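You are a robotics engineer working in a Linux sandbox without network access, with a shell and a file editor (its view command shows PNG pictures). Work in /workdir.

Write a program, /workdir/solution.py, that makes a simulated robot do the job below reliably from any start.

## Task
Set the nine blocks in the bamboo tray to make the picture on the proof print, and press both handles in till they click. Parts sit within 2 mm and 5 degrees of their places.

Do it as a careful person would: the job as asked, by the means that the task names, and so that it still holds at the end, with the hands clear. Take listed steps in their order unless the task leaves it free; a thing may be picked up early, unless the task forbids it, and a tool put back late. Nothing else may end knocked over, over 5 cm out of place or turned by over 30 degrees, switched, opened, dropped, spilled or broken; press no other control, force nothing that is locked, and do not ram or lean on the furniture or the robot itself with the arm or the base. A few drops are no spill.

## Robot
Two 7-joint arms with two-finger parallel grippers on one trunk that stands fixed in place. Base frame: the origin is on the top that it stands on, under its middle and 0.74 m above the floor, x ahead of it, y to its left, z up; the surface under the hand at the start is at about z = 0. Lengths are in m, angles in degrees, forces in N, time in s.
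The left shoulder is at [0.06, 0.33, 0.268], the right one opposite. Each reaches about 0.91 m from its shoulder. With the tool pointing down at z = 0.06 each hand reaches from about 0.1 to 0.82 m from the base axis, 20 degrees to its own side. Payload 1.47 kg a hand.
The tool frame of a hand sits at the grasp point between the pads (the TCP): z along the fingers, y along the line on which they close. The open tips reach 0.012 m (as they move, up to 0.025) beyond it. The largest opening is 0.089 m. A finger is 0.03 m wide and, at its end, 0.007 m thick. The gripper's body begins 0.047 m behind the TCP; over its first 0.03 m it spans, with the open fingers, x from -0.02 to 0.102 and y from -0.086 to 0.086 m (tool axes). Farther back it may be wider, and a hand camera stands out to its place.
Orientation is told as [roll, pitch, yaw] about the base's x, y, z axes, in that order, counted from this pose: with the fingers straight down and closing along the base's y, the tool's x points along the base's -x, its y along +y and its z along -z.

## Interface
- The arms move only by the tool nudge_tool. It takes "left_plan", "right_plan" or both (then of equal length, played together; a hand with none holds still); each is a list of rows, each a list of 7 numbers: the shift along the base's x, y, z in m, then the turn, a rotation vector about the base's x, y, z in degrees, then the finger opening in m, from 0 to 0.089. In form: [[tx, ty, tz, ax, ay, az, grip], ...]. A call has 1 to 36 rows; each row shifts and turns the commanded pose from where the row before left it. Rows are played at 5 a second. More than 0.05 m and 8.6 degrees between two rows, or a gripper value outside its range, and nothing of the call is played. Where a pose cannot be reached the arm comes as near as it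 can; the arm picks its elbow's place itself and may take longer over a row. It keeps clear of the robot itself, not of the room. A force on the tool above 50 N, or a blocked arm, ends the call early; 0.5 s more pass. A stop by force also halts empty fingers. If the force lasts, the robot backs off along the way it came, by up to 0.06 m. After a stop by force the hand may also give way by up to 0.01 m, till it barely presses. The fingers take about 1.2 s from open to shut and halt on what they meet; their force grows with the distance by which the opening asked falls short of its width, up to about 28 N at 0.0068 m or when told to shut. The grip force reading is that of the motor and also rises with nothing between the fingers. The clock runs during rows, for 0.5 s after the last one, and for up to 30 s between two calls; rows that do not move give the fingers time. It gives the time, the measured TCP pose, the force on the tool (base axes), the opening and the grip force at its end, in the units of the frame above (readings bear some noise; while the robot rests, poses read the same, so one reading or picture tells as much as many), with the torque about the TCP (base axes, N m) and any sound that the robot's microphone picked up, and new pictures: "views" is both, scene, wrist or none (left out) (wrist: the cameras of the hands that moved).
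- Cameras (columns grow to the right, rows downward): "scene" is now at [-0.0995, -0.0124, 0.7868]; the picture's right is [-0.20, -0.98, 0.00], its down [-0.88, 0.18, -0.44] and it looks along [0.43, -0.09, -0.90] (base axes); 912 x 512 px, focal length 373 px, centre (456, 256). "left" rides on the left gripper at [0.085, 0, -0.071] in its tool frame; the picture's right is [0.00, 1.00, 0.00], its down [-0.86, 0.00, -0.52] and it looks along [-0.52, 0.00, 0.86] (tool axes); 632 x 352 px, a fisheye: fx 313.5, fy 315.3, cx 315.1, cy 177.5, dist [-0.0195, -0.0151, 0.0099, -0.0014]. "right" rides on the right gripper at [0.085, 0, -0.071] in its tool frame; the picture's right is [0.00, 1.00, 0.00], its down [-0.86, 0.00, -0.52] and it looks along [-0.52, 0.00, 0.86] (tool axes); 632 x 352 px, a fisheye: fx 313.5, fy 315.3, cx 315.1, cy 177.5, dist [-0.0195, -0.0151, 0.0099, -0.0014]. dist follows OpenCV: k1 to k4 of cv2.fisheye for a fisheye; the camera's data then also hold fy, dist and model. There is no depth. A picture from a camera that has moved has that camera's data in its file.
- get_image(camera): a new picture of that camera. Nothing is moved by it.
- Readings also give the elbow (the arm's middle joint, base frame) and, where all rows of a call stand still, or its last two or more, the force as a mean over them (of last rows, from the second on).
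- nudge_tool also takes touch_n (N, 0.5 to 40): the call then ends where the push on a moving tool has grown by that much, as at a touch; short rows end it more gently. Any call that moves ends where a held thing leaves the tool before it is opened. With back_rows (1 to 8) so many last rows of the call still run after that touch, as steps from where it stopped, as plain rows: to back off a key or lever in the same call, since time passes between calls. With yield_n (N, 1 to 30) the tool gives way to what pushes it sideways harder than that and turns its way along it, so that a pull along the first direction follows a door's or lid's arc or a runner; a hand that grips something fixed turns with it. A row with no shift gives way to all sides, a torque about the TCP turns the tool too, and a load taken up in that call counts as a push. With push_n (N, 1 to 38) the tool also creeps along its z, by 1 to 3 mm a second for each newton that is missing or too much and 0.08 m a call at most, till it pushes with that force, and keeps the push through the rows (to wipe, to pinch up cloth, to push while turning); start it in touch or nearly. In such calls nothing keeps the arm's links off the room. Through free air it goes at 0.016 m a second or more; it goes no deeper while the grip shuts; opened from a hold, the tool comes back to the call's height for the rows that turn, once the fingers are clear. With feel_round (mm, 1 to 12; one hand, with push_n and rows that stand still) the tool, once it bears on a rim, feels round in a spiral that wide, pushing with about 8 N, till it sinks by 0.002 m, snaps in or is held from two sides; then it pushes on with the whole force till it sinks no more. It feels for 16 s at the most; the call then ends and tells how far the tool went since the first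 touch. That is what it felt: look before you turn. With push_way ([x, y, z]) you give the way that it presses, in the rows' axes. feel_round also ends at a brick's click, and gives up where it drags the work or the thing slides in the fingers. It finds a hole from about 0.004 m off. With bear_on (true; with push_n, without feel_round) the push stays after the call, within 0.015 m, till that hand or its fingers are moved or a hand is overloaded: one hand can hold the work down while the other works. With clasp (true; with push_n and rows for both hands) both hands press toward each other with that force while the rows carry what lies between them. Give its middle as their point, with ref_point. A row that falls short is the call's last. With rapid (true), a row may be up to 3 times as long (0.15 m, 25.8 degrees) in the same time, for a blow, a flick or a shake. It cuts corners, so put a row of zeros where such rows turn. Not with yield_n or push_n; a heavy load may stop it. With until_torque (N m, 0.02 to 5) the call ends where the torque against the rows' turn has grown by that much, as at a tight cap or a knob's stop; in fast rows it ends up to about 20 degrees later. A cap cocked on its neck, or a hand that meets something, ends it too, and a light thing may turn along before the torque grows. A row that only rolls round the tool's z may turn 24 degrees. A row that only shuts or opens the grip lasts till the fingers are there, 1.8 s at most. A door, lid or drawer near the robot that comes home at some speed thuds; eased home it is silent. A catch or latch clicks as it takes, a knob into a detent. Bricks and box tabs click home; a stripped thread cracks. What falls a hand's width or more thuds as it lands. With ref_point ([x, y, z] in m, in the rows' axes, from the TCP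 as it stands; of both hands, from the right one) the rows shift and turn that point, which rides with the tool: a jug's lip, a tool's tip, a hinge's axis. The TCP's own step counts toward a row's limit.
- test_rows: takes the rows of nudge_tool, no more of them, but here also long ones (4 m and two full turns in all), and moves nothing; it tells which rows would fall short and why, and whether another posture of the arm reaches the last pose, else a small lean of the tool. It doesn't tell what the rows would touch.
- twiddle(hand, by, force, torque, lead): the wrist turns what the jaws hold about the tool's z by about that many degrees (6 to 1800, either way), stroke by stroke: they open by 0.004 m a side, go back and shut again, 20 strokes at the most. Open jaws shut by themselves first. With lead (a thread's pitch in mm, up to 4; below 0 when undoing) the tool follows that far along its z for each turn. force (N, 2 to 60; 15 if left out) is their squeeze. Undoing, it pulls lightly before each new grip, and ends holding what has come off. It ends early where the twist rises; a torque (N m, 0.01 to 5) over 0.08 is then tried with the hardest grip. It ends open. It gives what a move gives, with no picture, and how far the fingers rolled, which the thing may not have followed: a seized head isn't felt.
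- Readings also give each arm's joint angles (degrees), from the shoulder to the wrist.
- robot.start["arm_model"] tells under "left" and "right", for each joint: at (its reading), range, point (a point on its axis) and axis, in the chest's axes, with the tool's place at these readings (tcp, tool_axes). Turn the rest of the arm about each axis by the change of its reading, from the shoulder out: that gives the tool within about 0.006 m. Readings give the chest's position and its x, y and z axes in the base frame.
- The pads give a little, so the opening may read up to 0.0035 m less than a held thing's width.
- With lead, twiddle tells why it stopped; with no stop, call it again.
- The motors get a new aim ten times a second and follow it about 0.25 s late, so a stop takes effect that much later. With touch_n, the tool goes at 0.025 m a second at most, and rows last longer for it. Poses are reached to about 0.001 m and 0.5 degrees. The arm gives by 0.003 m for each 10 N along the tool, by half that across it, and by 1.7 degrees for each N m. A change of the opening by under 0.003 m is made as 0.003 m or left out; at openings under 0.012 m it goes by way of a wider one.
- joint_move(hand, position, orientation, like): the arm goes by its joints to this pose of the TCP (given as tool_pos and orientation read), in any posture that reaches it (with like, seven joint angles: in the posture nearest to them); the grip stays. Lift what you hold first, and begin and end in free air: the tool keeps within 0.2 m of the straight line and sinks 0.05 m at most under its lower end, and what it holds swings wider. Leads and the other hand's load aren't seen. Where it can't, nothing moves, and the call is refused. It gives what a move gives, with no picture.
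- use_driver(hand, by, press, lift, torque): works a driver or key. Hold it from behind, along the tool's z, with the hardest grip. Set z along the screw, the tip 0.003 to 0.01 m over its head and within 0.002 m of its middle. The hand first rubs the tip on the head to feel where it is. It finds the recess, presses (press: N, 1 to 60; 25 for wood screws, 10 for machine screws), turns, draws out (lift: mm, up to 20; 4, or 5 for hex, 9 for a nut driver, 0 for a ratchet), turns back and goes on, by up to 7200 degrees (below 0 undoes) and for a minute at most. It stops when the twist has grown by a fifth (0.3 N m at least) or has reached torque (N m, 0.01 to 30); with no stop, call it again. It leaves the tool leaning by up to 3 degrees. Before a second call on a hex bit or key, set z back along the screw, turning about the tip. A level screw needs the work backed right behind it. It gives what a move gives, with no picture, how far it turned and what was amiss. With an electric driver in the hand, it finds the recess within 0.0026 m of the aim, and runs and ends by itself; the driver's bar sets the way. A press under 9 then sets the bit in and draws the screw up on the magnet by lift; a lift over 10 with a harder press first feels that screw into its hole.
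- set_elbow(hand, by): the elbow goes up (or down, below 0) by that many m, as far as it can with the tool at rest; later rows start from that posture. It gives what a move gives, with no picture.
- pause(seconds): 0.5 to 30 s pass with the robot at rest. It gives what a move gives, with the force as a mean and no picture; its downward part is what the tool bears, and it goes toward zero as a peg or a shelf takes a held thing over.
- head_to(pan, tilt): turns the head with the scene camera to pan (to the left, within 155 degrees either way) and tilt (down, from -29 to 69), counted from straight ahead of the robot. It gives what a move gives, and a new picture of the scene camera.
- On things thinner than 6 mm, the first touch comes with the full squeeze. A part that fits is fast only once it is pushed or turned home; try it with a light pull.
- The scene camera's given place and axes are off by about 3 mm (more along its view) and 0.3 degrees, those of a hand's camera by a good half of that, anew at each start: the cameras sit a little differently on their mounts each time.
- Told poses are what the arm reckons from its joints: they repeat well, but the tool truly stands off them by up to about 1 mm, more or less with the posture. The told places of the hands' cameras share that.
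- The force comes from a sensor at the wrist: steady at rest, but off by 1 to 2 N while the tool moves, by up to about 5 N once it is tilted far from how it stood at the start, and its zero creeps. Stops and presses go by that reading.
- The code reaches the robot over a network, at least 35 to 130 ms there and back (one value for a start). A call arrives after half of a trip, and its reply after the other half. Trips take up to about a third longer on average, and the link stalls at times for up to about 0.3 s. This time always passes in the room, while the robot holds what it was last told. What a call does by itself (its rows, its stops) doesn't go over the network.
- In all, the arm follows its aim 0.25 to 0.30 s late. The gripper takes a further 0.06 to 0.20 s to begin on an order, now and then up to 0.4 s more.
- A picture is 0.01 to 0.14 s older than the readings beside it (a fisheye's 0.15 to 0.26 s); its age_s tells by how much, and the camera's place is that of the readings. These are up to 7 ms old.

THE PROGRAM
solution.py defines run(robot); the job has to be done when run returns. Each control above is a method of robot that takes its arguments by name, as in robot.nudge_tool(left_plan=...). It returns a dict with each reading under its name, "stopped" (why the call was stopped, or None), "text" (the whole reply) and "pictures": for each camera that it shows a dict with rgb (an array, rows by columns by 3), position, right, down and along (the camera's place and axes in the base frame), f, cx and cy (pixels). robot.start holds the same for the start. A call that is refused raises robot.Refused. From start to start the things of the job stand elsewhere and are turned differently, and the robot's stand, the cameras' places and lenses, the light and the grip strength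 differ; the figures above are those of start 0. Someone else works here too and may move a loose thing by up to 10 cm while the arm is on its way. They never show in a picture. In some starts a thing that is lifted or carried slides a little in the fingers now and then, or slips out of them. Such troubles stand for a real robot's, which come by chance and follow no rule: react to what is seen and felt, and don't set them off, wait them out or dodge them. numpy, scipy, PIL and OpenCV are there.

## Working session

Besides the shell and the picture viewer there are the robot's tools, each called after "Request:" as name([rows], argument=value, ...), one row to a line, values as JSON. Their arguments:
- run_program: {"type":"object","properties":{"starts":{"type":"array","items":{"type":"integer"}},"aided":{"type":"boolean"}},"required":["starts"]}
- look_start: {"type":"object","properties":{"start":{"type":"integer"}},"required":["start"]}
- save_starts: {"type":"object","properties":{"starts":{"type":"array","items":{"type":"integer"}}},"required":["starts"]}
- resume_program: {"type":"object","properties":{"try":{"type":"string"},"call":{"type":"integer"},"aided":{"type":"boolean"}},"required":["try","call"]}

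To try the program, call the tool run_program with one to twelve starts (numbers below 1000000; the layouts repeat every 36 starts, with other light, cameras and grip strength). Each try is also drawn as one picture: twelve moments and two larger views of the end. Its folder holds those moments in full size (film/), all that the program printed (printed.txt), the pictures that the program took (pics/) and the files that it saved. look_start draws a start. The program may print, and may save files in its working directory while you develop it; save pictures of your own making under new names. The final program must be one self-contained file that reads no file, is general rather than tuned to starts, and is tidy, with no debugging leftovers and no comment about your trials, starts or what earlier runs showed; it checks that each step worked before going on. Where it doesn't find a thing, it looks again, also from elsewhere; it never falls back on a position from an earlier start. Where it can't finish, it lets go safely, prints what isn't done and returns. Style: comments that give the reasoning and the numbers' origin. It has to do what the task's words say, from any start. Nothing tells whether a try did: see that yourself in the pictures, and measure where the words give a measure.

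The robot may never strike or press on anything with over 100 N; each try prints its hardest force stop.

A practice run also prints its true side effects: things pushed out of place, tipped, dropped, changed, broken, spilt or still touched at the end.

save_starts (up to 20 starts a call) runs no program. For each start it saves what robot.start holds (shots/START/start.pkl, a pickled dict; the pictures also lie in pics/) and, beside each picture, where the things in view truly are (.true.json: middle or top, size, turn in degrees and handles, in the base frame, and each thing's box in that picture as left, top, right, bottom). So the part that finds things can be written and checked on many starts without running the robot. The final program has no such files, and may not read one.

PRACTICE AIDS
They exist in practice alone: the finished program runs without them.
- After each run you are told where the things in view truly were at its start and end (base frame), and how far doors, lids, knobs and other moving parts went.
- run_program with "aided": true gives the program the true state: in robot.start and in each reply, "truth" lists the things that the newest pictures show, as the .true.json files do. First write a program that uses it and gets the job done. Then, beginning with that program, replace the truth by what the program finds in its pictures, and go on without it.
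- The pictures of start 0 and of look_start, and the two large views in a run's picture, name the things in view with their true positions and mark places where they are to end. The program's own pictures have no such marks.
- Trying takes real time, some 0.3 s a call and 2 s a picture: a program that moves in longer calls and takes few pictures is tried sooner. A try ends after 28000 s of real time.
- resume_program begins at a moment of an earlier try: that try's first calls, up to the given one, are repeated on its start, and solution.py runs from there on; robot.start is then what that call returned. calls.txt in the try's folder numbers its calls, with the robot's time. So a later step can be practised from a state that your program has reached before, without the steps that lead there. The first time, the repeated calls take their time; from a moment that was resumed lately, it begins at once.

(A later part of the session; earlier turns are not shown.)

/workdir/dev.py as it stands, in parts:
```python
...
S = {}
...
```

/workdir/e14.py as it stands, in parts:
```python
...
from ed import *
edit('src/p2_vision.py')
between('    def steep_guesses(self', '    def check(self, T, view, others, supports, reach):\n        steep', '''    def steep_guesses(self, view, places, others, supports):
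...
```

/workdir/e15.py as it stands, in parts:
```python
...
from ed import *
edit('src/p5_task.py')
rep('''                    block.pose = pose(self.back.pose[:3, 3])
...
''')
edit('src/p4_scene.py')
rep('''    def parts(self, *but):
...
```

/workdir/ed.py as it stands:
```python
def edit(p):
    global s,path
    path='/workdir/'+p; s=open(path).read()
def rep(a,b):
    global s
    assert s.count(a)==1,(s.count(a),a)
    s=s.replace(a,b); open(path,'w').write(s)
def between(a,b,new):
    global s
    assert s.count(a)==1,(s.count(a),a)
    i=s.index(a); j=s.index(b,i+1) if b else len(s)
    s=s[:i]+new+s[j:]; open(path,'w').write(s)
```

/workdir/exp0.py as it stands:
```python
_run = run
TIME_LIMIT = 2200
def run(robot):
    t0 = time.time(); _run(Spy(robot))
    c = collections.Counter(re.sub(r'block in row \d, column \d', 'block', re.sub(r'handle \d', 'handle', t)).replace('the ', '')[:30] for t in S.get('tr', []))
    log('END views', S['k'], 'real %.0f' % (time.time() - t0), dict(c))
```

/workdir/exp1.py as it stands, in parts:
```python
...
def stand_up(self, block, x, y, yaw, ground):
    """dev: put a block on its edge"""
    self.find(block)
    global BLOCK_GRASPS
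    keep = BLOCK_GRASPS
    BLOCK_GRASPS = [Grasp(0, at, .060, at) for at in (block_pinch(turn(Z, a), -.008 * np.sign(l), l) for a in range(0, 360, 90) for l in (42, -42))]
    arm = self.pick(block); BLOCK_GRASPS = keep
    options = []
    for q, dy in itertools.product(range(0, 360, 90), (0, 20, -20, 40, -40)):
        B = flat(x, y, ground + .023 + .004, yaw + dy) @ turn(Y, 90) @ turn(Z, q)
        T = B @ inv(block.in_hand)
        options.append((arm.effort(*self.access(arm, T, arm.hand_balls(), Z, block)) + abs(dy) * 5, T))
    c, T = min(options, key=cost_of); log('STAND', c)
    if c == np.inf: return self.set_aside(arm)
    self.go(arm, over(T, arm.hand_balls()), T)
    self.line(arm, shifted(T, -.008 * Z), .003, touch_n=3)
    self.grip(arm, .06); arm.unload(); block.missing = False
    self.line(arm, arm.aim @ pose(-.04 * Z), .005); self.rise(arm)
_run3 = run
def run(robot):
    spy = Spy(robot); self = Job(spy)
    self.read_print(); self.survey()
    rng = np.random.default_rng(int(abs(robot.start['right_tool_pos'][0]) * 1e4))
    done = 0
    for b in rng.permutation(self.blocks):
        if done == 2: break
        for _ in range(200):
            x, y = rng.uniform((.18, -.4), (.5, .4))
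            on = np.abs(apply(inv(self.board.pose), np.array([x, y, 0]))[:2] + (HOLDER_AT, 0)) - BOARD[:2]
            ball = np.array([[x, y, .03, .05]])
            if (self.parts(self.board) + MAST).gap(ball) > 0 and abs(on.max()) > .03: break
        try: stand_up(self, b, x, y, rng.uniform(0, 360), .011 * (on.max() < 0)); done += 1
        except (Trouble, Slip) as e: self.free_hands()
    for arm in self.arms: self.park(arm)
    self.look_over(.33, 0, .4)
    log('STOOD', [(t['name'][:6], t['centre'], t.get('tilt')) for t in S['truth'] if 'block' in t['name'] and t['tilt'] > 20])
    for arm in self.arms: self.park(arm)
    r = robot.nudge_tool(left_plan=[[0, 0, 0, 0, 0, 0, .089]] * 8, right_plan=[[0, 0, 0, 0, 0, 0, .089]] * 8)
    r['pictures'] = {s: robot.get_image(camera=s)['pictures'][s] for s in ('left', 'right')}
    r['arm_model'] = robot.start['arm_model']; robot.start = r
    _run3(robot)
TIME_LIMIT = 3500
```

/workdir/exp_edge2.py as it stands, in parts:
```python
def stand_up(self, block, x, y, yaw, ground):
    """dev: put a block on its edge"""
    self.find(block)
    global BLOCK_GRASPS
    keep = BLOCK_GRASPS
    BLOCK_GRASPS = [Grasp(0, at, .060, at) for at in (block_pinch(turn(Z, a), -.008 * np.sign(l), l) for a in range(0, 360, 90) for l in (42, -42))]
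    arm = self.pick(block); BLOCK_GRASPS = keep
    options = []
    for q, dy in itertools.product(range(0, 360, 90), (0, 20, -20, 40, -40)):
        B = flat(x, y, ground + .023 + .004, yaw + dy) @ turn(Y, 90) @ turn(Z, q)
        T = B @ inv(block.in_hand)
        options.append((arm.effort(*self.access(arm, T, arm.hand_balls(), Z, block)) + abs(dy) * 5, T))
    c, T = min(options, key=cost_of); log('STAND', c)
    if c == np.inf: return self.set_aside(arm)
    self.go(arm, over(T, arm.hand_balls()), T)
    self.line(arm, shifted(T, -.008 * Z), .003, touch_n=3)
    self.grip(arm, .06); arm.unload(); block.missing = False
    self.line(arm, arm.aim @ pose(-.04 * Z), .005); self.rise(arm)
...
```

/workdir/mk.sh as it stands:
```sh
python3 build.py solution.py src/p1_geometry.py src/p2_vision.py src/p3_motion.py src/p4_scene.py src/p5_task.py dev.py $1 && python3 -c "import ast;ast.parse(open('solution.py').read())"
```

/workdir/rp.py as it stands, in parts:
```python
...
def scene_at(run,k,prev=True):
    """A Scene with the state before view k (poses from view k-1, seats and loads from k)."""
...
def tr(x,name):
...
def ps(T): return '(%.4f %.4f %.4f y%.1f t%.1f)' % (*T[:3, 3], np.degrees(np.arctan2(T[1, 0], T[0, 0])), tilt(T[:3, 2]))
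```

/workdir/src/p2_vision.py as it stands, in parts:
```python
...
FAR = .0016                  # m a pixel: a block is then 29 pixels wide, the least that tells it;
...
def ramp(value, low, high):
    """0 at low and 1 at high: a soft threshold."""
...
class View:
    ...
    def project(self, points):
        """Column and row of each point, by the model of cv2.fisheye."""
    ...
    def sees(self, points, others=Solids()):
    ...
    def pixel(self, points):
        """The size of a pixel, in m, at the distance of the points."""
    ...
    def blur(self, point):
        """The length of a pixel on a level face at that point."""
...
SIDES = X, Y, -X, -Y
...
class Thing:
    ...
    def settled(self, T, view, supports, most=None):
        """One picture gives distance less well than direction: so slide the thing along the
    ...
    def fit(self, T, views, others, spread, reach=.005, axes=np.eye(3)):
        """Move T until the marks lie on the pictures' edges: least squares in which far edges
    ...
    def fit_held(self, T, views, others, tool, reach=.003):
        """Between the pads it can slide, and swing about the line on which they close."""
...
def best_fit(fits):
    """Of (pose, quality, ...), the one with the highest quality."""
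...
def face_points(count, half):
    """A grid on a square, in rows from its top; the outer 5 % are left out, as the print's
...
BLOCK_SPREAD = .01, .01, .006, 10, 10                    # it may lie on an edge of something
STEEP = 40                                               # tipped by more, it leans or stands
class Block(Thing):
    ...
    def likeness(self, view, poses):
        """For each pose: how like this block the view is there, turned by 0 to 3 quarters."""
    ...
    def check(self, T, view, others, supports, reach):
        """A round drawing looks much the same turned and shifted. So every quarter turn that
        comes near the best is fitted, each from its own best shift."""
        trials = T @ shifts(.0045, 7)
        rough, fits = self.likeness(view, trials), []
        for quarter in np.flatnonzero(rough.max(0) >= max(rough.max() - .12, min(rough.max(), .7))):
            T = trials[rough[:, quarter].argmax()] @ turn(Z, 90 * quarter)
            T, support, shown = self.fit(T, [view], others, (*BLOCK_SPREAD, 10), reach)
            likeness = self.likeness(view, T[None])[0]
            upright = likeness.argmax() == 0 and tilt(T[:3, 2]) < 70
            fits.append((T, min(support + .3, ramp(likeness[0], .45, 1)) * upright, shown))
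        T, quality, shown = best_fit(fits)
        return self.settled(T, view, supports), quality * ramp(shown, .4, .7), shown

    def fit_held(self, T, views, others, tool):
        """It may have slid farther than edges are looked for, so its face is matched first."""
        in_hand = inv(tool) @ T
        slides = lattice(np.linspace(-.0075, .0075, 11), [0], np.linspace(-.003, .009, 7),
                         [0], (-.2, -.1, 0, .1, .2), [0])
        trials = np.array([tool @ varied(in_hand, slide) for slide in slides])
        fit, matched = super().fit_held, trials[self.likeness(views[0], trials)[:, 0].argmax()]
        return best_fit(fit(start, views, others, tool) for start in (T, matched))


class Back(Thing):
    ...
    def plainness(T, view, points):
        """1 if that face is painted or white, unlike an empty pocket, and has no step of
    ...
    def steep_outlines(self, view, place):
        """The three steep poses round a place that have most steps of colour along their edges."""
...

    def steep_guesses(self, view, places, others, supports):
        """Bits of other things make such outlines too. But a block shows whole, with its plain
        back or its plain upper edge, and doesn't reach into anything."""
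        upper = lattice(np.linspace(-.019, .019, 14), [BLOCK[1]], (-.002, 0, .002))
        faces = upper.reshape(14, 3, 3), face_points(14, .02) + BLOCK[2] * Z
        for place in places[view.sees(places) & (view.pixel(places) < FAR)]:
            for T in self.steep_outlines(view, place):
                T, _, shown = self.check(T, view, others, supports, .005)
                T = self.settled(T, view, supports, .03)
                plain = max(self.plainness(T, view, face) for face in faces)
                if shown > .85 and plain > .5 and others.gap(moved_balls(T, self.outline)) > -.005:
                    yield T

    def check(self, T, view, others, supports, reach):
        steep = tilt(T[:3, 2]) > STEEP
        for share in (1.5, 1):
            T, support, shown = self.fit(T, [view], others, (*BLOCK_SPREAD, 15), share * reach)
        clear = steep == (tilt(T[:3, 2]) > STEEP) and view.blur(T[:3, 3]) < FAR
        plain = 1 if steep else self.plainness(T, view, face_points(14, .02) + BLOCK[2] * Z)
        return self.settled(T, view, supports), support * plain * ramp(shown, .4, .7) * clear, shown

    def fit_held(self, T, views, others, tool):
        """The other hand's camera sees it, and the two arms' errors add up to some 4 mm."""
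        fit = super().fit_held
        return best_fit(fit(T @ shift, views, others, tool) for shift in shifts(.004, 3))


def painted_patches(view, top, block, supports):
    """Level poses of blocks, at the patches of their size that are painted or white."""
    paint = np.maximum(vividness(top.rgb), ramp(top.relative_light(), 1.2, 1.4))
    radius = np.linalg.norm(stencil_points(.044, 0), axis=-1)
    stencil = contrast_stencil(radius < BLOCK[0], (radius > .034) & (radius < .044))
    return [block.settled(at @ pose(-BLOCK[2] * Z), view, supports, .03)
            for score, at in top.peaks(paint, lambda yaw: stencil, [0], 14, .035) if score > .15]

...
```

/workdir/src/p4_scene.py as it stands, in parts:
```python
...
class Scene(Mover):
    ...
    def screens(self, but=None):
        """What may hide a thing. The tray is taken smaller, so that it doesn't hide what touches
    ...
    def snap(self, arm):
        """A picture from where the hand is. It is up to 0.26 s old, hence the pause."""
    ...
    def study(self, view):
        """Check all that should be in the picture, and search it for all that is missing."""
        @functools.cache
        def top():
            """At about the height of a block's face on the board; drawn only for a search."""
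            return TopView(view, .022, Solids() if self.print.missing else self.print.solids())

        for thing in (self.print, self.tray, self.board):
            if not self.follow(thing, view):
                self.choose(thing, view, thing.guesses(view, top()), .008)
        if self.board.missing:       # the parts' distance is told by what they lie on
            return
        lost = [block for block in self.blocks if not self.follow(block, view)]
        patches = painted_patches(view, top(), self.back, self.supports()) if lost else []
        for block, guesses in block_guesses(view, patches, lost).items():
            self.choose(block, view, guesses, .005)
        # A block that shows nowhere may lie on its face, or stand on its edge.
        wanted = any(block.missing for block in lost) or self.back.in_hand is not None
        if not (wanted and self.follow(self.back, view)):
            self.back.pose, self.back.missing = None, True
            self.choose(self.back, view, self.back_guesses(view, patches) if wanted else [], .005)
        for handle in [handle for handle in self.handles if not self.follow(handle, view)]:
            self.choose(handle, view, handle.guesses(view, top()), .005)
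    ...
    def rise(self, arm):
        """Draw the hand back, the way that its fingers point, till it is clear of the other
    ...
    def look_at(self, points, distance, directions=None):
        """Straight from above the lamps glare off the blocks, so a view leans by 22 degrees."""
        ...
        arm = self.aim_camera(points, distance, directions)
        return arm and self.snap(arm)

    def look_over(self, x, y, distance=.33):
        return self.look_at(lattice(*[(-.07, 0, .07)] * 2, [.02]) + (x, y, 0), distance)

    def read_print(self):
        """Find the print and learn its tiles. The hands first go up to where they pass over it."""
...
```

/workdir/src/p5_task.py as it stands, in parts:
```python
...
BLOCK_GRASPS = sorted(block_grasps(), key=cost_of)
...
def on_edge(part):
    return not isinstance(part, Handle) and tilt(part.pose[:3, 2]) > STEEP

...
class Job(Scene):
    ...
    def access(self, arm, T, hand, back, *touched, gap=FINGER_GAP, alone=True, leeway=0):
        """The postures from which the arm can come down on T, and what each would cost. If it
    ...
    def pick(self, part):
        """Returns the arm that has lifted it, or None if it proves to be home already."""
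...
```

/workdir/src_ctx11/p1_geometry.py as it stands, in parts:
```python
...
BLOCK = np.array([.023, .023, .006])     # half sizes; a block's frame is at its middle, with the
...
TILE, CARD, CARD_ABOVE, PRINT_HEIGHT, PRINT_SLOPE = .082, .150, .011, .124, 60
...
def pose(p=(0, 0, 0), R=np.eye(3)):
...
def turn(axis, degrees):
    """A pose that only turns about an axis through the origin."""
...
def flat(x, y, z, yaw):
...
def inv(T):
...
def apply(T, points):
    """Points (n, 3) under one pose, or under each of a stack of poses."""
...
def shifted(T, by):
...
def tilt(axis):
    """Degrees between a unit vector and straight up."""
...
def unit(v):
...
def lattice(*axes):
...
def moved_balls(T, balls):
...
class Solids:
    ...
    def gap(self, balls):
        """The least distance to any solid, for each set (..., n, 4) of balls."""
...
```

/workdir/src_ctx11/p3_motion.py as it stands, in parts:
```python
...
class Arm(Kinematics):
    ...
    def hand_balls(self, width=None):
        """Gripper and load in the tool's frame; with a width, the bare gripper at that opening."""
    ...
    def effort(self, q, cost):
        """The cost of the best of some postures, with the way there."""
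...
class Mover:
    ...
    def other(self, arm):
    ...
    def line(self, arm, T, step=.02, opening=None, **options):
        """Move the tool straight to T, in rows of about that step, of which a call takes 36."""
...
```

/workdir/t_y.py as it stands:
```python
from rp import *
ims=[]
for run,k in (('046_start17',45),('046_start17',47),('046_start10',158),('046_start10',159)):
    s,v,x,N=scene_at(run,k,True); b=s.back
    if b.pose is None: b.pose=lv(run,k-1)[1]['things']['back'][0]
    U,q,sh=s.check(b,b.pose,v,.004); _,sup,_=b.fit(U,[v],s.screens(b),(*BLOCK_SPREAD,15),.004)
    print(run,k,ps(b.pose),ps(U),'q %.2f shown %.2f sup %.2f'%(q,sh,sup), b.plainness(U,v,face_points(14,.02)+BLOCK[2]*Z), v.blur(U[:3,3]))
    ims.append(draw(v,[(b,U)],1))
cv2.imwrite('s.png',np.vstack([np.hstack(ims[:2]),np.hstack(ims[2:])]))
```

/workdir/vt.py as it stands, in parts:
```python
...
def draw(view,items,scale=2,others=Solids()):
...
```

View /workdir/s.png

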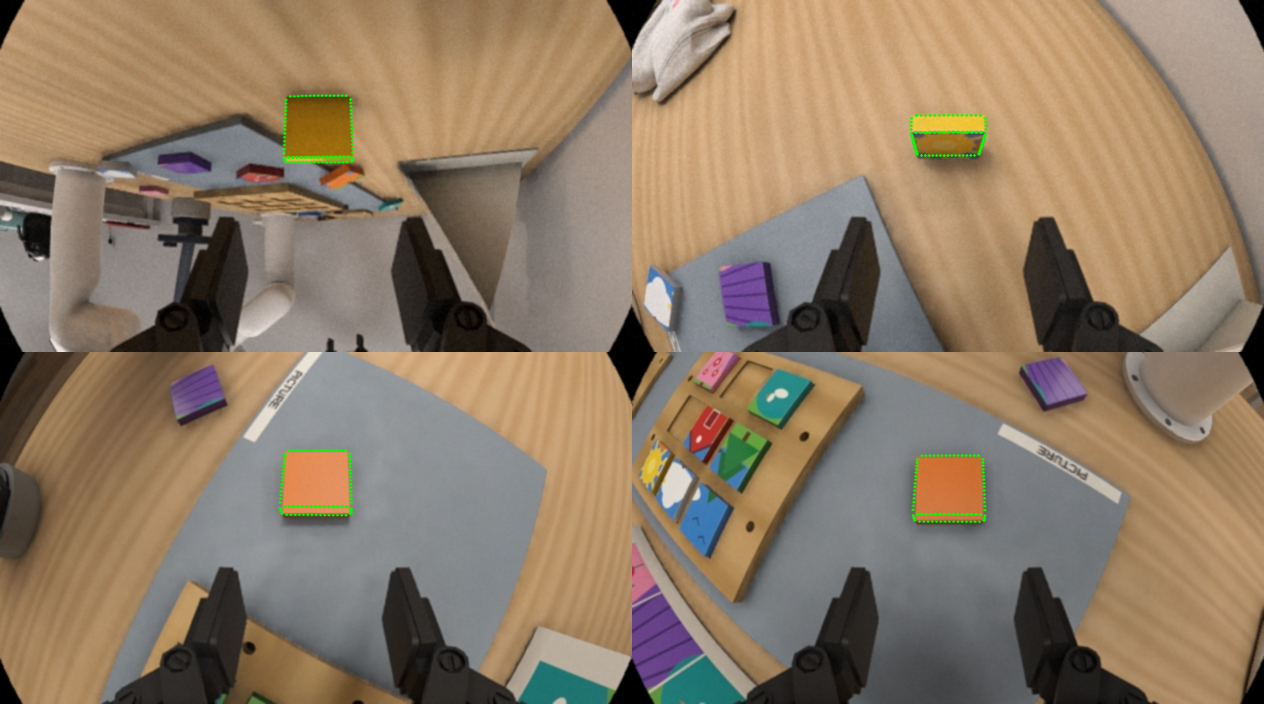

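```bash
cd /workdir && export OMP_NUM_THREADS=1 && cat > e16.py <<'EOF'
import sys; sys.path.insert(0,'.')
from ed import *
edit('src/p2_vision.py')
between('    def steep_guesses(self', '    def fit_held(self, T, views, others, tool):\n        """The other hand', '''    def steep_guesses(self, view, places, others, supports):
        """Bits of other things make such outlines too, and any light strip looks like a block
        seen from its edge. But a block shows whole, with a face, with a plain back or upper edge,
        and it doesn't reach into anything."""
        upper = lattice(np.linspace(-.019, .019, 14), [BLOCK[1]], (-.002, 0, .002))
        faces = upper.reshape(14, 3, 3), face_points(14, .02) + BLOCK[2] * Z
        for place in places[view.sees(places) & (view.pixel(places) < FAR)]:
            for T in self.steep_outlines(view, place):
                T, _, shown = self.fit_outline(T, view, others, .005)
                T = self.settled(T, view, supports, .03)
                if (shown > .85 and abs(unit(view.eye - T[:3, 3]) @ T[:3, 2]) > .3
                        and max(self.plainness(T, view, face) for face in faces) > .5
                        and others.gap(moved_balls(T, self.outline)) > -.005):
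                    yield T

    def fit_outline(self, T, view, others, reach):
        for share in (1.5, 1):
            T, support, shown = self.fit(T, [view], others, (*BLOCK_SPREAD, 15), share * reach)
        return T, support, shown

    def check(self, T, view, others, supports, reach):
        """A middling fit is tried again from round about, as one edge of a side can pass for the
        other. A steep block may show its picture, so it need not be plain."""
        steep, fits = tilt(T[:3, 2]) > STEEP, [self.fit_outline(T, view, others, reach)]
        if .5 < fits[0][1] < self.sure:
            fits += [self.fit_outline(T @ pose(.003 * way), view, others, reach) for way in SIDES]
        T, support, shown = best_fit(fits)
        if not steep:
            support *= self.plainness(T, view, face_points(14, .02) + BLOCK[2] * Z)
            support *= view.blur(T[:3, 3]) < FAR
        quality = support * ramp(shown, .4, .7) * (steep == (tilt(T[:3, 2]) > STEEP))
        return self.settled(T, view, supports), quality, shown

''')
rep("upright = likeness.argmax() == 0 and tilt(T[:3, 2]) < 70", "upright = likeness.argmax() == 0 and tilt(T[:3, 2]) < STEEP")
edit('src/p4_scene.py')
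rep("            self.back.pose, self.back.missing = None, True\n", "            self.back.pose, self.back.missing, self.back.blur = None, True, np.inf\n")
rep('''                self.snap(arm)
        corners =''', '''                self.snap(arm)
        for y in (0, .25, -.25):     # then from over the near half of the table, looking ahead
            if self.print.missing:
                ahead = lattice([.55], (y - .15, y + .15), (0, 2 * PRINT_HEIGHT))
                self.look_at(ahead, .45, [apply(turn(Y, -35), Z)])
        corners =''')
edit('src/p5_task.py')
rep("    return not isinstance(part, Handle) and tilt(part.pose[:3, 2]) > STEEP", "    return isinstance(part, Back) and tilt(part.pose[:3, 2]) > STEEP")
edit('exp_edge2.py')
rep("    arm = self.pick(block); BLOCK_GRASPS = keep\n", "    try: arm = self.pick(block)\n    finally: BLOCK_GRASPS = keep\n")
EOF
python3 e16.py; awk 'length>100' src/*.py; python3 t_y.py; python3 t_steep2.py 046_start10 45 50 52 54 57 60 61 63 64 | cut -c1-130; python3 t_steep2.py 044_start151 $(seq 16 2 34) | grep '^view' | cut -c1-130;  grep -n '\.pose = None\|\.pose, .* = None\|pose is None\|pose is not None' src/*.py
```

```text
046_start17 45 (0.4993 0.3430 0.0233 y155.2 t88.7) (0.5010 0.3454 0.0234 y156.3 t91.6) q 0.92 shown 1.00 sup 0.92 1.0 0.001915206694250184
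046_start17 47 (0.5004 0.3409 0.0233 y154.2 t90.0) (0.4996 0.3414 0.0232 y154.4 t87.1) q 0.88 shown 1.00 sup 0.88 0.064849675 0.0007407448624288492
046_start10 158 (0.2912 0.1809 0.0172 y-60.2 t0.5) (0.2898 0.1824 0.0195 y-60.0 t4.7) q 0.66 shown 1.00 sup 0.76 0.8695388 0.0007383771785261864
046_start10 159 (0.2909 0.1808 0.0172 y29.8 t0.5) (0.2924 0.1820 0.0229 y28.6 t13.0) q 0.64 shown 1.00 sup 0.63 1.0 0.0007079823751795964
view 45 1.9s 12 [] 
view 50 2.3s 18 [] 
view 52 4.4s 30 ['orange'] 
view 54 4.7s 41 ['orange'] FOUND
   q 0.95 shown 1.00 (0.3611 0.3721 0.0232 y-175.9 t89.7) orange 90 [0. 0. 0.] *
view 57 2.2s 24 [] 
view 60 2.8s 22 ['orange'] FOUND
   q 0.99 shown 1.00 (0.3611 0.3717 0.0234 y-176.6 t90.0) orange 90 [ 0. -0.  0.] *
view 61 3.8s 31 ['orange'] 
view 63 2.6s 21 ['orange'] FOUND
   q 0.90 shown 0.93 (0.3597 0.3712 0.0234 y3.3 t90.2) orange 90 [-1. -1.  0.] *
view 64 3.4s 27 ['orange'] FOUND
   q 1.00 shown 0.87 (0.3606 0.3691 0.0229 y4.2 t90.2) orange 90 [-0. -3. -0.] *
   q 0.76 shown 0.65 (0.1526 0.2085 0.0063 y52.9 t0.6) purple 0 [ 1. -3.  0.] 
   q 0.73 shown 1.00 (0.3599 0.3712 0.0107 y10.7 t9.1) orange 90 [ -1.  -1. -12.] *
view 16 2.3s 24 ['pink p'] 
view 18 5.3s 45 ['pink p'] FOUND
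view 20 8.2s 52 ['pink p'] FOUND
view 22 5.2s 44 ['pink p'] FOUND
view 24 5.8s 58 ['yellow', 'pink p'] FOUND
view 26 9.2s 51 ['yellow'] FOUND
view 28 6.8s 39 ['yellow'] FOUND
view 30 9.3s 72 ['pink p'] FOUND
view 32 10.8s 77 ['yellow', 'pink p'] FOUND
view 34 3.2s 36 ['pink p'] 
src/p2_vision.py:217:    """boxes and marks are in the thing's own frame; pose is None until it is found. Each kind
src/p4_scene.py:54:                    if thing.pose is not None and thing not in but), Solids())
src/p4_scene.py:81:        if self.print.pose is not None:
src/p4_scene.py:130:            self.back.pose, self.back.missing, self.back.blur = None, True, np.inf
src/p4_scene.py:150:        if thing.pose is None:
src/p4_scene.py:189:            upward = X if thing.pose is None else thing.pose[:3, 1]
src/p4_scene.py:350:            if self.print.pose is not None and self.unread_tiles():
src/p4_scene.py:365:        if thing.pose is not None:
src/p5_task.py:571:                if block.missing and self.back.pose is not None:
```

```bash
cd /workdir && export OMP_NUM_THREADS=1 && cat > t_y2.py <<'EOF'
from rp import *
ims=[]
for run,k in (('046_start10',158),('046_start10',159)):
    s,v,x,N=scene_at(run,k,True); b=s.back; t=tr(x,'orange picture block')[0]
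    T=flat(*t['centre'],np.degrees(np.arctan2(b.pose[1,0],b.pose[0,0])))
    for P in (b.pose,T):
        U,sup,_=b.fit_outline(P,v,s.screens(b),.004); print(k,ps(P),ps(U),sup)
    for P in (b.pose,U):
        c=(v.project(P[None,:3,3])[0]*4).astype(int); im=draw(v,[(b,P)],4)[c[1]-170:c[1]+170,c[0]-170:c[0]+170]; ims.append(im)
cv2.imwrite('s.png',np.hstack(ims))
EOF
python3 t_y2.py
```

```text
158 (0.2912 0.1809 0.0172 y-60.2 t0.5) (0.2900 0.1830 0.0164 y-61.6 t13.6) 0.6060044537512966
158 (0.2910 0.1830 0.0170 y-60.2 t0.0) (0.2910 0.1806 0.0178 y-60.2 t0.5) 0.9692099339282
159 (0.2909 0.1808 0.0172 y29.8 t0.5) (0.2908 0.1810 0.0171 y28.6 t13.0) 0.6368998115254865
159 (0.2910 0.1830 0.0170 y29.8 t0.0) (0.2908 0.1810 0.0171 y28.6 t13.0) 0.6371137779768815
```

View /workdir/s.png

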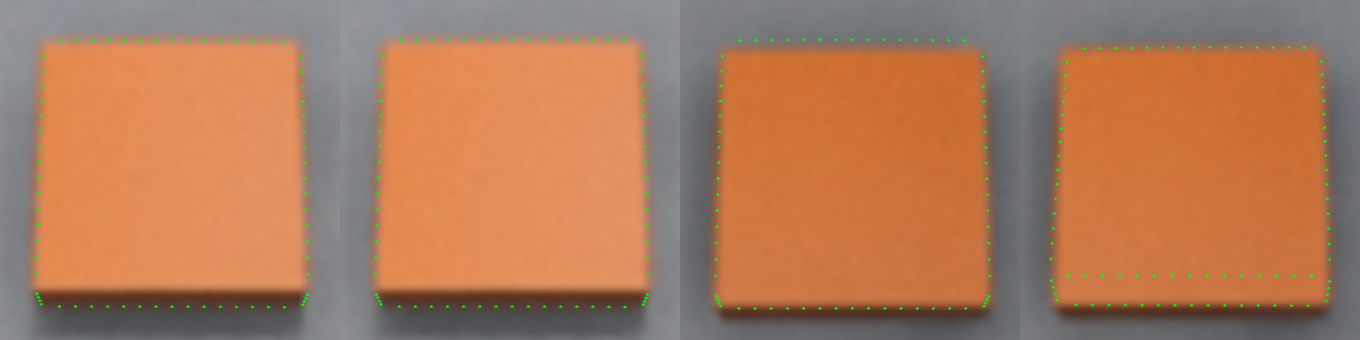

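```bash
cd /workdir && export OMP_NUM_THREADS=1 && python3 - <<'EOF'
import sys; sys.path.insert(0,'.')
from ed import *
edit('src/p2_vision.py')
rep('''        """A middling fit is tried again from round about, as one edge of a side can pass for the
        other. A steep block may show its picture, so it need not be plain."""''','''        """A middling fit is tried again from round about, narrowly, as a side's strong upper edge
        draws the faint lower one. A steep block may show its picture, so it need not be plain."""''')
rep("self.fit_outline(T @ pose(.003 * way), view, others, reach) for way in SIDES]", "self.fit_outline(T @ pose(.0015 * way), view, others, .001) for way in SIDES]")
EOF
python3 t_y.py; awk 'length>100' src/*.py; cat exp0.py exp_edge2.py > exp1.py; sh mk.sh exp1.py
```

```text
046_start17 45 (0.4993 0.3430 0.0233 y155.2 t88.7) (0.5010 0.3454 0.0234 y156.3 t91.6) q 0.92 shown 1.00 sup 0.92 1.0 0.001915206694250184
046_start17 47 (0.5004 0.3409 0.0233 y154.2 t90.0) (0.4996 0.3414 0.0232 y154.4 t87.1) q 0.88 shown 1.00 sup 0.88 0.064849675 0.0007407448624288492
046_start10 158 (0.2912 0.1809 0.0172 y-60.2 t0.5) (0.2909 0.1808 0.0171 y-60.2 t0.5) q 0.84 shown 1.00 sup 0.97 0.86877704 0.0007406147576531578
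046_start10 159 (0.2909 0.1808 0.0172 y29.8 t0.5) (0.2928 0.1819 0.0180 y29.7 t1.5) q 0.98 shown 1.00 sup 0.98 1.0 0.0007213263170420645
```

```bash
cd /workdir && python3 - <<'EOF'
import sys; sys.path.insert(0,'.')
from ed import *
edit('exp_edge2.py')
rep('''        T = B @ inv(block.in_hand)
        options.append((arm.effort(*self.access(arm, T, arm.hand_balls(), Z, block)) + abs(dy) * 5, T))''','''        if ground is None:
            B = self.print.pose @ pose((x + dy * .001, -.124 + .012, .0105)) @ turn(Z, q)
        T = B @ inv(block.in_hand)
        options.append((arm.effort(*self.access(arm, T, arm.hand_balls(), Z, block, leeway=.03)) + abs(dy) * 5, T))''')
rep("ground + .023 + .004", "(ground or 0) + .023 + .004")
rep("shifted(T, -.008 * Z)", "shifted(T, -.016 * Z)")
rep('''        try: stand_up(self, b, x, y, rng.uniform(0, 360), .011 * (on.max() < 0)); done += 1''','''        args = (x, y, rng.uniform(0, 360), .011 * (on.max() < 0)) if done else (rng.uniform(-.1, .1), 0, 0, None)
        try: done += bool(stand_up(self, b, *args))''')
rep("self.line(arm, arm.aim @ pose(-.04 * Z), .005); self.rise(arm)", "self.line(arm, arm.aim @ pose(-.04 * Z), .005); self.rise(arm); return True")
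# keep the first reading of the print, as in a real run
rep("    _run3(robot)", "    S['tiles'] = self.tiles; _run3(robot)")
rep("TIME_LIMIT = 3500", '''TIME_LIMIT = 3500
_rp = Job.read_print
def read_print(self):
    _rp(self)
    for place, old in S.get('tiles', {}).items(): self.tiles[place].looks, self.tiles[place].marks = old.looks, old.marks
Job.read_print = read_print''')
EOF
cat exp0.py exp_edge2.py > exp1.py; sh mk.sh exp1.py
```

```text
(no output)
```

Request:
run_program(starts=[10,25,5,14,30,21], aided=true)

```text
start 10: the program ran to its end; ended at 1853 s after 1071 calls; force stops 0; side effects: none; picture: runs/047_start10/film.png
truly, at the start (base frame, m): bamboo tray middle [0.346, -0.037, 0.019], turned -90.0 degrees; blue picture block middle [0.447, -0.223, 0.017], turned 175.0 degrees; white picture block middle [0.339, 0.26, 0.017], turned 111.0 degrees; yellow picture block middle [0.416, 0.184, 0.017], turned 104.0 degrees; green picture block middle [0.259, -0.318, 0.017], turned -96.0 degrees; red picture block middle [0.446, 0.306, 0.017], turned 18.0 degrees; orange picture block middle [0.051, 0.162, 0.006], turned -77.0 degrees; teal picture block middle [0.194, -0.186, 0.012], turned 68.0 degrees; purple picture block middle [0.152, 0.211, 0.006], turned 142.0 degrees; pink picture block middle [0.341, 0.168, 0.017], turned -172.0 degrees; tray handle middle [0.204, -0.311, 0.013], turned -180.0 degrees; tray handle middle [0.308, -0.437, 0.007], turned -42.0 degrees; picture work board middle [0.341, -0.037, 0.011], turned -90.0 degrees; proof print middle [0.594, 0.022, 0.133], turned -95.0 degrees
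truly, at the end (base frame, m): bamboo tray middle [0.347, -0.037, 0.019], turned -90.0 degrees; blue picture block middle [0.407, 0.023, 0.029], turned -90.0 degrees; white picture block middle [0.407, -0.037, 0.029], turned -89.0 degrees; yellow picture block middle [0.407, -0.097, 0.029], turned -90.0 degrees; green picture block middle [0.346, 0.023, 0.029], turned -90.0 degrees; red picture block middle [0.347, -0.037, 0.029], turned -90.0 degrees; orange picture block middle [0.347, -0.097, 0.029], turned -90.0 degrees; teal picture block middle [0.286, 0.022, 0.029], turned -90.0 degrees; purple picture block middle [0.287, -0.037, 0.029], turned -90.0 degrees; pink picture block middle [0.286, -0.098, 0.029], turned -90.0 degrees; tray handle middle [0.347, -0.145, 0.041], turned 90.0 degrees; tray handle middle [0.346, 0.071, 0.041], turned -90.0 degrees
Done: the nine blocks make the picture, and both handles have clicked home.

start 25: the program ran to its end; ended at 2076 s after 1195 calls; force stops 0; side effects: none; picture: runs/047_start25/film.png
truly, at the start (base frame, m): bamboo tray middle [0.284, -0.116, 0.018], turned -3.0 degrees; blue picture block middle [0.461, -0.248, 0.013], turned -6.0 degrees; white picture block middle [0.457, -0.027, 0.016], turned -109.0 degrees; yellow picture block middle [0.432, 0.106, 0.017], turned -33.0 degrees; green picture block middle [0.199, -0.267, 0.017], turned -139.0 degrees; red picture block middle [0.189, 0.158, 0.013], turned 59.0 degrees; orange picture block middle [0.211, 0.074, 0.017], turned 4.0 degrees; teal picture block middle [0.231, -0.409, 0.017], turned 113.0 degrees; purple picture block middle [0.207, 0.274, 0.006], turned 180.0 degrees; pink picture block middle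 [0.39, 0.229, 0.016], turned -53.0 degrees; tray handle middle [0.264, -0.283, 0.018], turned 175.0 degrees; tray handle middle [0.309, -0.515, 0.007], turned 90.0 degrees; picture work board middle [0.326, -0.123, 0.011], turned -92.0 degrees; proof print middle [0.604, -0.057, 0.133], turned -87.0 degrees
truly, at the end (base frame, m): bamboo tray middle [0.284, -0.117, 0.018], turned -3.0 degrees; blue picture block middle [0.227, -0.053, 0.027], turned -3.0 degrees; white picture block middle [0.287, -0.056, 0.028], turned -4.0 degrees; yellow picture block middle [0.347, -0.06, 0.029], turned -3.0 degrees; green picture block middle [0.224, -0.114, 0.027], turned -3.0 degrees; red picture block middle [0.284, -0.117, 0.028], turned -3.0 degrees; orange picture block middle [0.343, -0.12, 0.029], turned -3.0 degrees; teal picture block middle [0.22, -0.173, 0.027], turned -3.0 degrees; purple picture block middle [0.281, -0.176, 0.028], turned -3.0 degrees; pink picture block middle [0.34, -0.18, 0.029], turned -3.0 degrees; tray handle middle [0.392, -0.122, 0.041], turned 177.0 degrees; tray handle middle [0.176, -0.111, 0.039], turned 177.0 degrees; white printed t-shirt middle [0.236, 0.566, 0.024], its own corners (two of the hem, then the upper outer ends) [[0.229, 0.595, 0.001], [0.217, 0.573, 0.001], [0.259, 0.516, 0.001], [0.155, 0.582, 0.007]], the middle of its top edge [0.297, 0.566, 0.01], 23% lying open
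Done: the nine blocks make the picture, and both handles have clicked home.

start 5: the program ran to its end; ended at 2402 s after 1323 calls; force stops 0; side effects: none; picture: runs/047_start5/film.png
truly, at the start (base frame, m): bamboo tray middle [0.315, -0.2, 0.019], turned -90.0 degrees; blue picture block middle [0.187, -0.389, 0.017], turned -148.0 degrees; white picture block middle [0.325, 0.042, 0.017], turned 77.0 degrees; yellow picture block middle [0.452, -0.023, 0.013], turned -12.0 degrees; green picture block middle [0.378, -0.599, 0.006], turned 89.0 degrees; red picture block middle [0.419, 0.049, 0.017], turned -73.0 degrees; orange picture block middle [0.223, 0.069, 0.017], turned 158.0 degrees; teal picture block middle [0.459, -0.346, 0.012], turned -10.0 degrees; purple picture block middle [0.112, -0.049, 0.006], turned -26.0 degrees; pink picture block middle [0.287, 0.16, 0.014], turned -68.0 degrees; tray handle middle [0.405, -0.496, 0.018], turned -6.0 degrees; tray handle middle [0.263, -0.599, 0.007], turned -31.0 degrees; proof print middle [0.61, -0.256, 0.133], turned -96.0 degrees; picture work board middle [0.31, -0.2, 0.011], turned -90.0 degrees
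truly, at the end (base frame, m): bamboo tray middle [0.315, -0.2, 0.019], turned -90.0 degrees; blue picture block middle [0.375, -0.139, 0.029], turned -90.0 degrees; white picture block middle [0.375, -0.2, 0.029], turned -90.0 degrees; yellow picture block middle [0.376, -0.26, 0.029], turned -90.0 degrees; green picture block middle [0.315, -0.139, 0.029], turned -90.0 degrees; red picture block middle [0.316, -0.2, 0.029], turned -90.0 degrees; orange picture block middle [0.315, -0.26, 0.029], turned -90.0 degrees; teal picture block middle [0.255, -0.14, 0.029], turned -90.0 degrees; purple picture block middle [0.255, -0.2, 0.029], turned -91.0 degrees; pink picture block middle [0.255, -0.26, 0.029], turned -90.0 degrees; tray handle middle [0.315, -0.308, 0.041], turned -90.0 degrees; tray handle middle [0.315, -0.092, 0.041], turned -90.0 degrees; white printed t-shirt middle [0.236, 0.466, 0.024], its own corners (two of the hem, then the upper outer ends) [[0.229, 0.495, 0.001], [0.217, 0.473, 0.001], [0.259, 0.416, 0.001], [0.156, 0.482, 0.007]], the middle of its top edge [0.297, 0.466, 0.01], 23% lying open; picture work board middle [0.31, -0.2, 0.011], turned -90.0 degrees
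Done: the nine blocks make the picture, and both handles have clicked home.

start 14: the program ran to its end; ended at 1015 s after 611 calls; force stops 0; side effects: none; picture: runs/047_start14/film.png
truly, at the start (base frame, m): bamboo tray middle [0.315, 0.0, 0.019], turned -90.0 degrees; blue picture block middle [0.342, -0.198, 0.017], turned -180.0 degrees; white picture block middle [0.44, 0.338, 0.016], turned -133.0 degrees; yellow picture block middle [0.386, 0.243, 0.017], turned -108.0 degrees; green picture block middle [0.132, -0.219, 0.006], turned -34.0 degrees; red picture block middle [0.278, 0.332, 0.017], turned 177.0 degrees; orange picture block middle [0.529, 0.164, 0.006], turned 53.0 degrees; teal picture block middle [0.22, -0.36, 0.014], turned -84.0 degrees; purple picture block middle [0.342, 0.355, 0.015], turned 97.0 degrees; pink picture block middle [0.263, 0.258, 0.017], turned -53.0 degrees; tray handle middle [0.139, -0.113, 0.013], turned -146.0 degrees; tray handle middle [0.39, -0.383, 0.013], turned -90.0 degrees; proof print middle [0.593, -0.049, 0.133], turned -80.0 degrees; picture work board middle [0.31, 0.0, 0.011], turned -90.0 degrees; white printed t-shirt middle [0.236, 0.665, 0.024], its own corners (two of the hem, then the upper outer ends) [[0.229, 0.695, 0.001], [0.217, 0.673, 0.001], [0.26, 0.616, 0.001], [0.156, 0.681, 0.007]], the middle of its top edge [0.297, 0.666, 0.01], 23% lying open
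truly, at the end (base frame, m): bamboo tray middle [0.315, 0.0, 0.019], turned -90.0 degrees; blue picture block middle [0.52, -0.162, 0.022], turned -170.0 degrees; white picture block middle [0.375, 0.0, 0.029], turned -90.0 degrees; yellow picture block middle [0.375, -0.06, 0.029], turned -90.0 degrees; green picture block middle [0.367, -0.194, 0.034], turned -76.0 degrees; red picture block middle [0.315, 0.0, 0.029], turned -90.0 degrees; orange picture block middle [0.315, -0.06, 0.029], turned -90.0 degrees; teal picture block middle [0.255, 0.06, 0.029], turned -90.0 degrees; purple picture block middle [0.255, 0.0, 0.029], turned -89.0 degrees; pink picture block middle [0.254, -0.06, 0.029], turned -90.0 degrees; tray handle middle [0.139, -0.113, 0.013], turned -146.0 degrees; tray handle middle [0.39, -0.384, 0.013], turned -90.0 degrees
Not done: three rounds of tries were not enough.
Not in place: block in row 1, column 1; block in row 2, column 1; handle 1; handle 2

start 30: the program ran to its end; ended at 997 s after 582 calls; force stops 0; side effects: none; picture: runs/047_start30/film.png
truly, at the start (base frame, m): bamboo tray middle [0.286, 0.017, 0.019], turned -94.0 degrees; blue picture block middle [0.268, -0.167, 0.017], turned -97.0 degrees; white picture block middle [0.477, 0.287, 0.006], turned -175.0 degrees; yellow picture block middle [0.335, 0.243, 0.017], turned 50.0 degrees; green picture block middle [0.133, -0.155, 0.014], turned 56.0 degrees; red picture block middle [0.3, 0.363, 0.017], turned -144.0 degrees; orange picture block middle [0.2, 0.21, 0.017], turned 29.0 degrees; teal picture block middle [0.364, -0.264, 0.017], turned 128.0 degrees; purple picture block middle [0.434, 0.171, 0.012], turned -96.0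 degrees; pink picture block middle [0.216, 0.285, 0.017], turned 138.0 degrees; tray handle middle [0.439, -0.196, 0.007], turned 52.0 degrees; tray handle middle [0.269, -0.382, 0.007], turned -157.0 degrees; proof print middle [0.57, -0.004, 0.133], turned -94.0 degrees; picture work board middle [0.281, 0.017, 0.011], turned -94.0 degrees; white printed t-shirt middle [0.236, 0.666, 0.024], its own corners (two of the hem, then the upper outer ends) [[0.229, 0.695, 0.001], [0.217, 0.673, 0.001], [0.259, 0.616, 0.001], [0.155, 0.682, 0.007]], the middle of its top edge [0.297, 0.666, 0.01], 23% lying open
truly, at the end (base frame, m): bamboo tray middle [0.286, 0.017, 0.019], turned -94.0 degrees; blue picture block middle [0.351, 0.073, 0.029], turned -94.0 degrees; white picture block middle [0.346, 0.013, 0.029], turned -94.0 degrees; yellow picture block middle [0.342, -0.048, 0.029], turned -94.0 degrees; green picture block middle [0.42, -0.372, 0.023], turned 33.0 degrees; red picture block middle [0.287, 0.017, 0.029], turned -95.0 degrees; orange picture block middle [0.282, -0.043, 0.029], turned -94.0 degrees; teal picture block middle [0.231, 0.081, 0.029], turned -94.0 degrees; purple picture block middle [0.471, -0.084, 0.022], turned 176.0 degrees; pink picture block middle [0.222, -0.039, 0.029], turned -94.0 degrees; tray handle middle [0.439, -0.196, 0.007], turned 52.0 degrees; tray handle middle [0.269, -0.382, 0.007], turned -157.0 degrees
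Not done: three rounds of tries were not enough.
Not in place: block in row 2, column 1; block in row 3, column 2; handle 1; handle 2

start 21: the program ran to its end; ended at 2568 s after 1408 calls; force stops 0; side effects: none; picture: runs/047_start21/film.png
truly, at the start (base frame, m): bamboo tray middle [0.345, 0.131, 0.019], turned -87.0 degrees; blue picture block middle [0.131, -0.027, 0.006], turned 111.0 degrees; white picture block middle [0.025, 0.159, 0.006], turned 22.0 degrees; yellow picture block middle [0.182, 0.407, 0.013], turned 64.0 degrees; green picture block middle [0.241, -0.059, 0.017], turned 150.0 degrees; red picture block middle [0.311, 0.497, 0.013], turned 62.0 degrees; orange picture block middle [0.48, 0.39, 0.012], turned -47.0 degrees; teal picture block middle [0.326, -0.241, 0.012], turned -162.0 degrees; purple picture block middle [0.408, 0.458, 0.017], turned -81.0 degrees; pink picture block middle [0.302, 0.332, 0.017], turned -164.0 degrees; tray handle middle [0.367, -0.084, 0.018], turned -84.0 degrees; tray handle middle [0.425, -0.266, 0.007], turned 133.0 degrees; proof print middle [0.619, 0.101, 0.133], turned -88.0 degrees; picture work board middle [0.34, 0.131, 0.011], turned -87.0 degrees; white printed t-shirt middle [0.236, 0.766, 0.024], its own corners (two of the hem, then the upper outer ends) [[0.228, 0.795, 0.001], [0.217, 0.773, 0.001], [0.259, 0.716, 0.001], [0.155, 0.782, 0.007]], the middle of its top edge [0.297, 0.766, 0.01], 23% lying open
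truly, at the end (base frame, m): bamboo tray middle [0.345, 0.131, 0.019], turned -87.0 degrees; blue picture block middle [0.403, 0.193, 0.029], turned -87.0 degrees; white picture block middle [0.405, 0.133, 0.029], turned -87.0 degrees; yellow picture block middle [0.409, 0.074, 0.029], turned -88.0 degrees; green picture block middle [0.343, 0.191, 0.029], turned -88.0 degrees; red picture block middle [0.346, 0.131, 0.029], turned -88.0 degrees; orange picture block middle [0.348, 0.071, 0.029], turned -87.0 degrees; teal picture block middle [0.282, 0.189, 0.029], turned -87.0 degrees; purple picture block middle [0.285, 0.128, 0.029], turned -88.0 degrees; pink picture block middle [0.288, 0.068, 0.029], turned -87.0 degrees; tray handle middle [0.34, 0.239, 0.041], turned -87.0 degrees; tray handle middle [0.35, 0.023, 0.041], turned -88.0 degrees
Done: the nine blocks make the picture, and both handles have clicked home.
```

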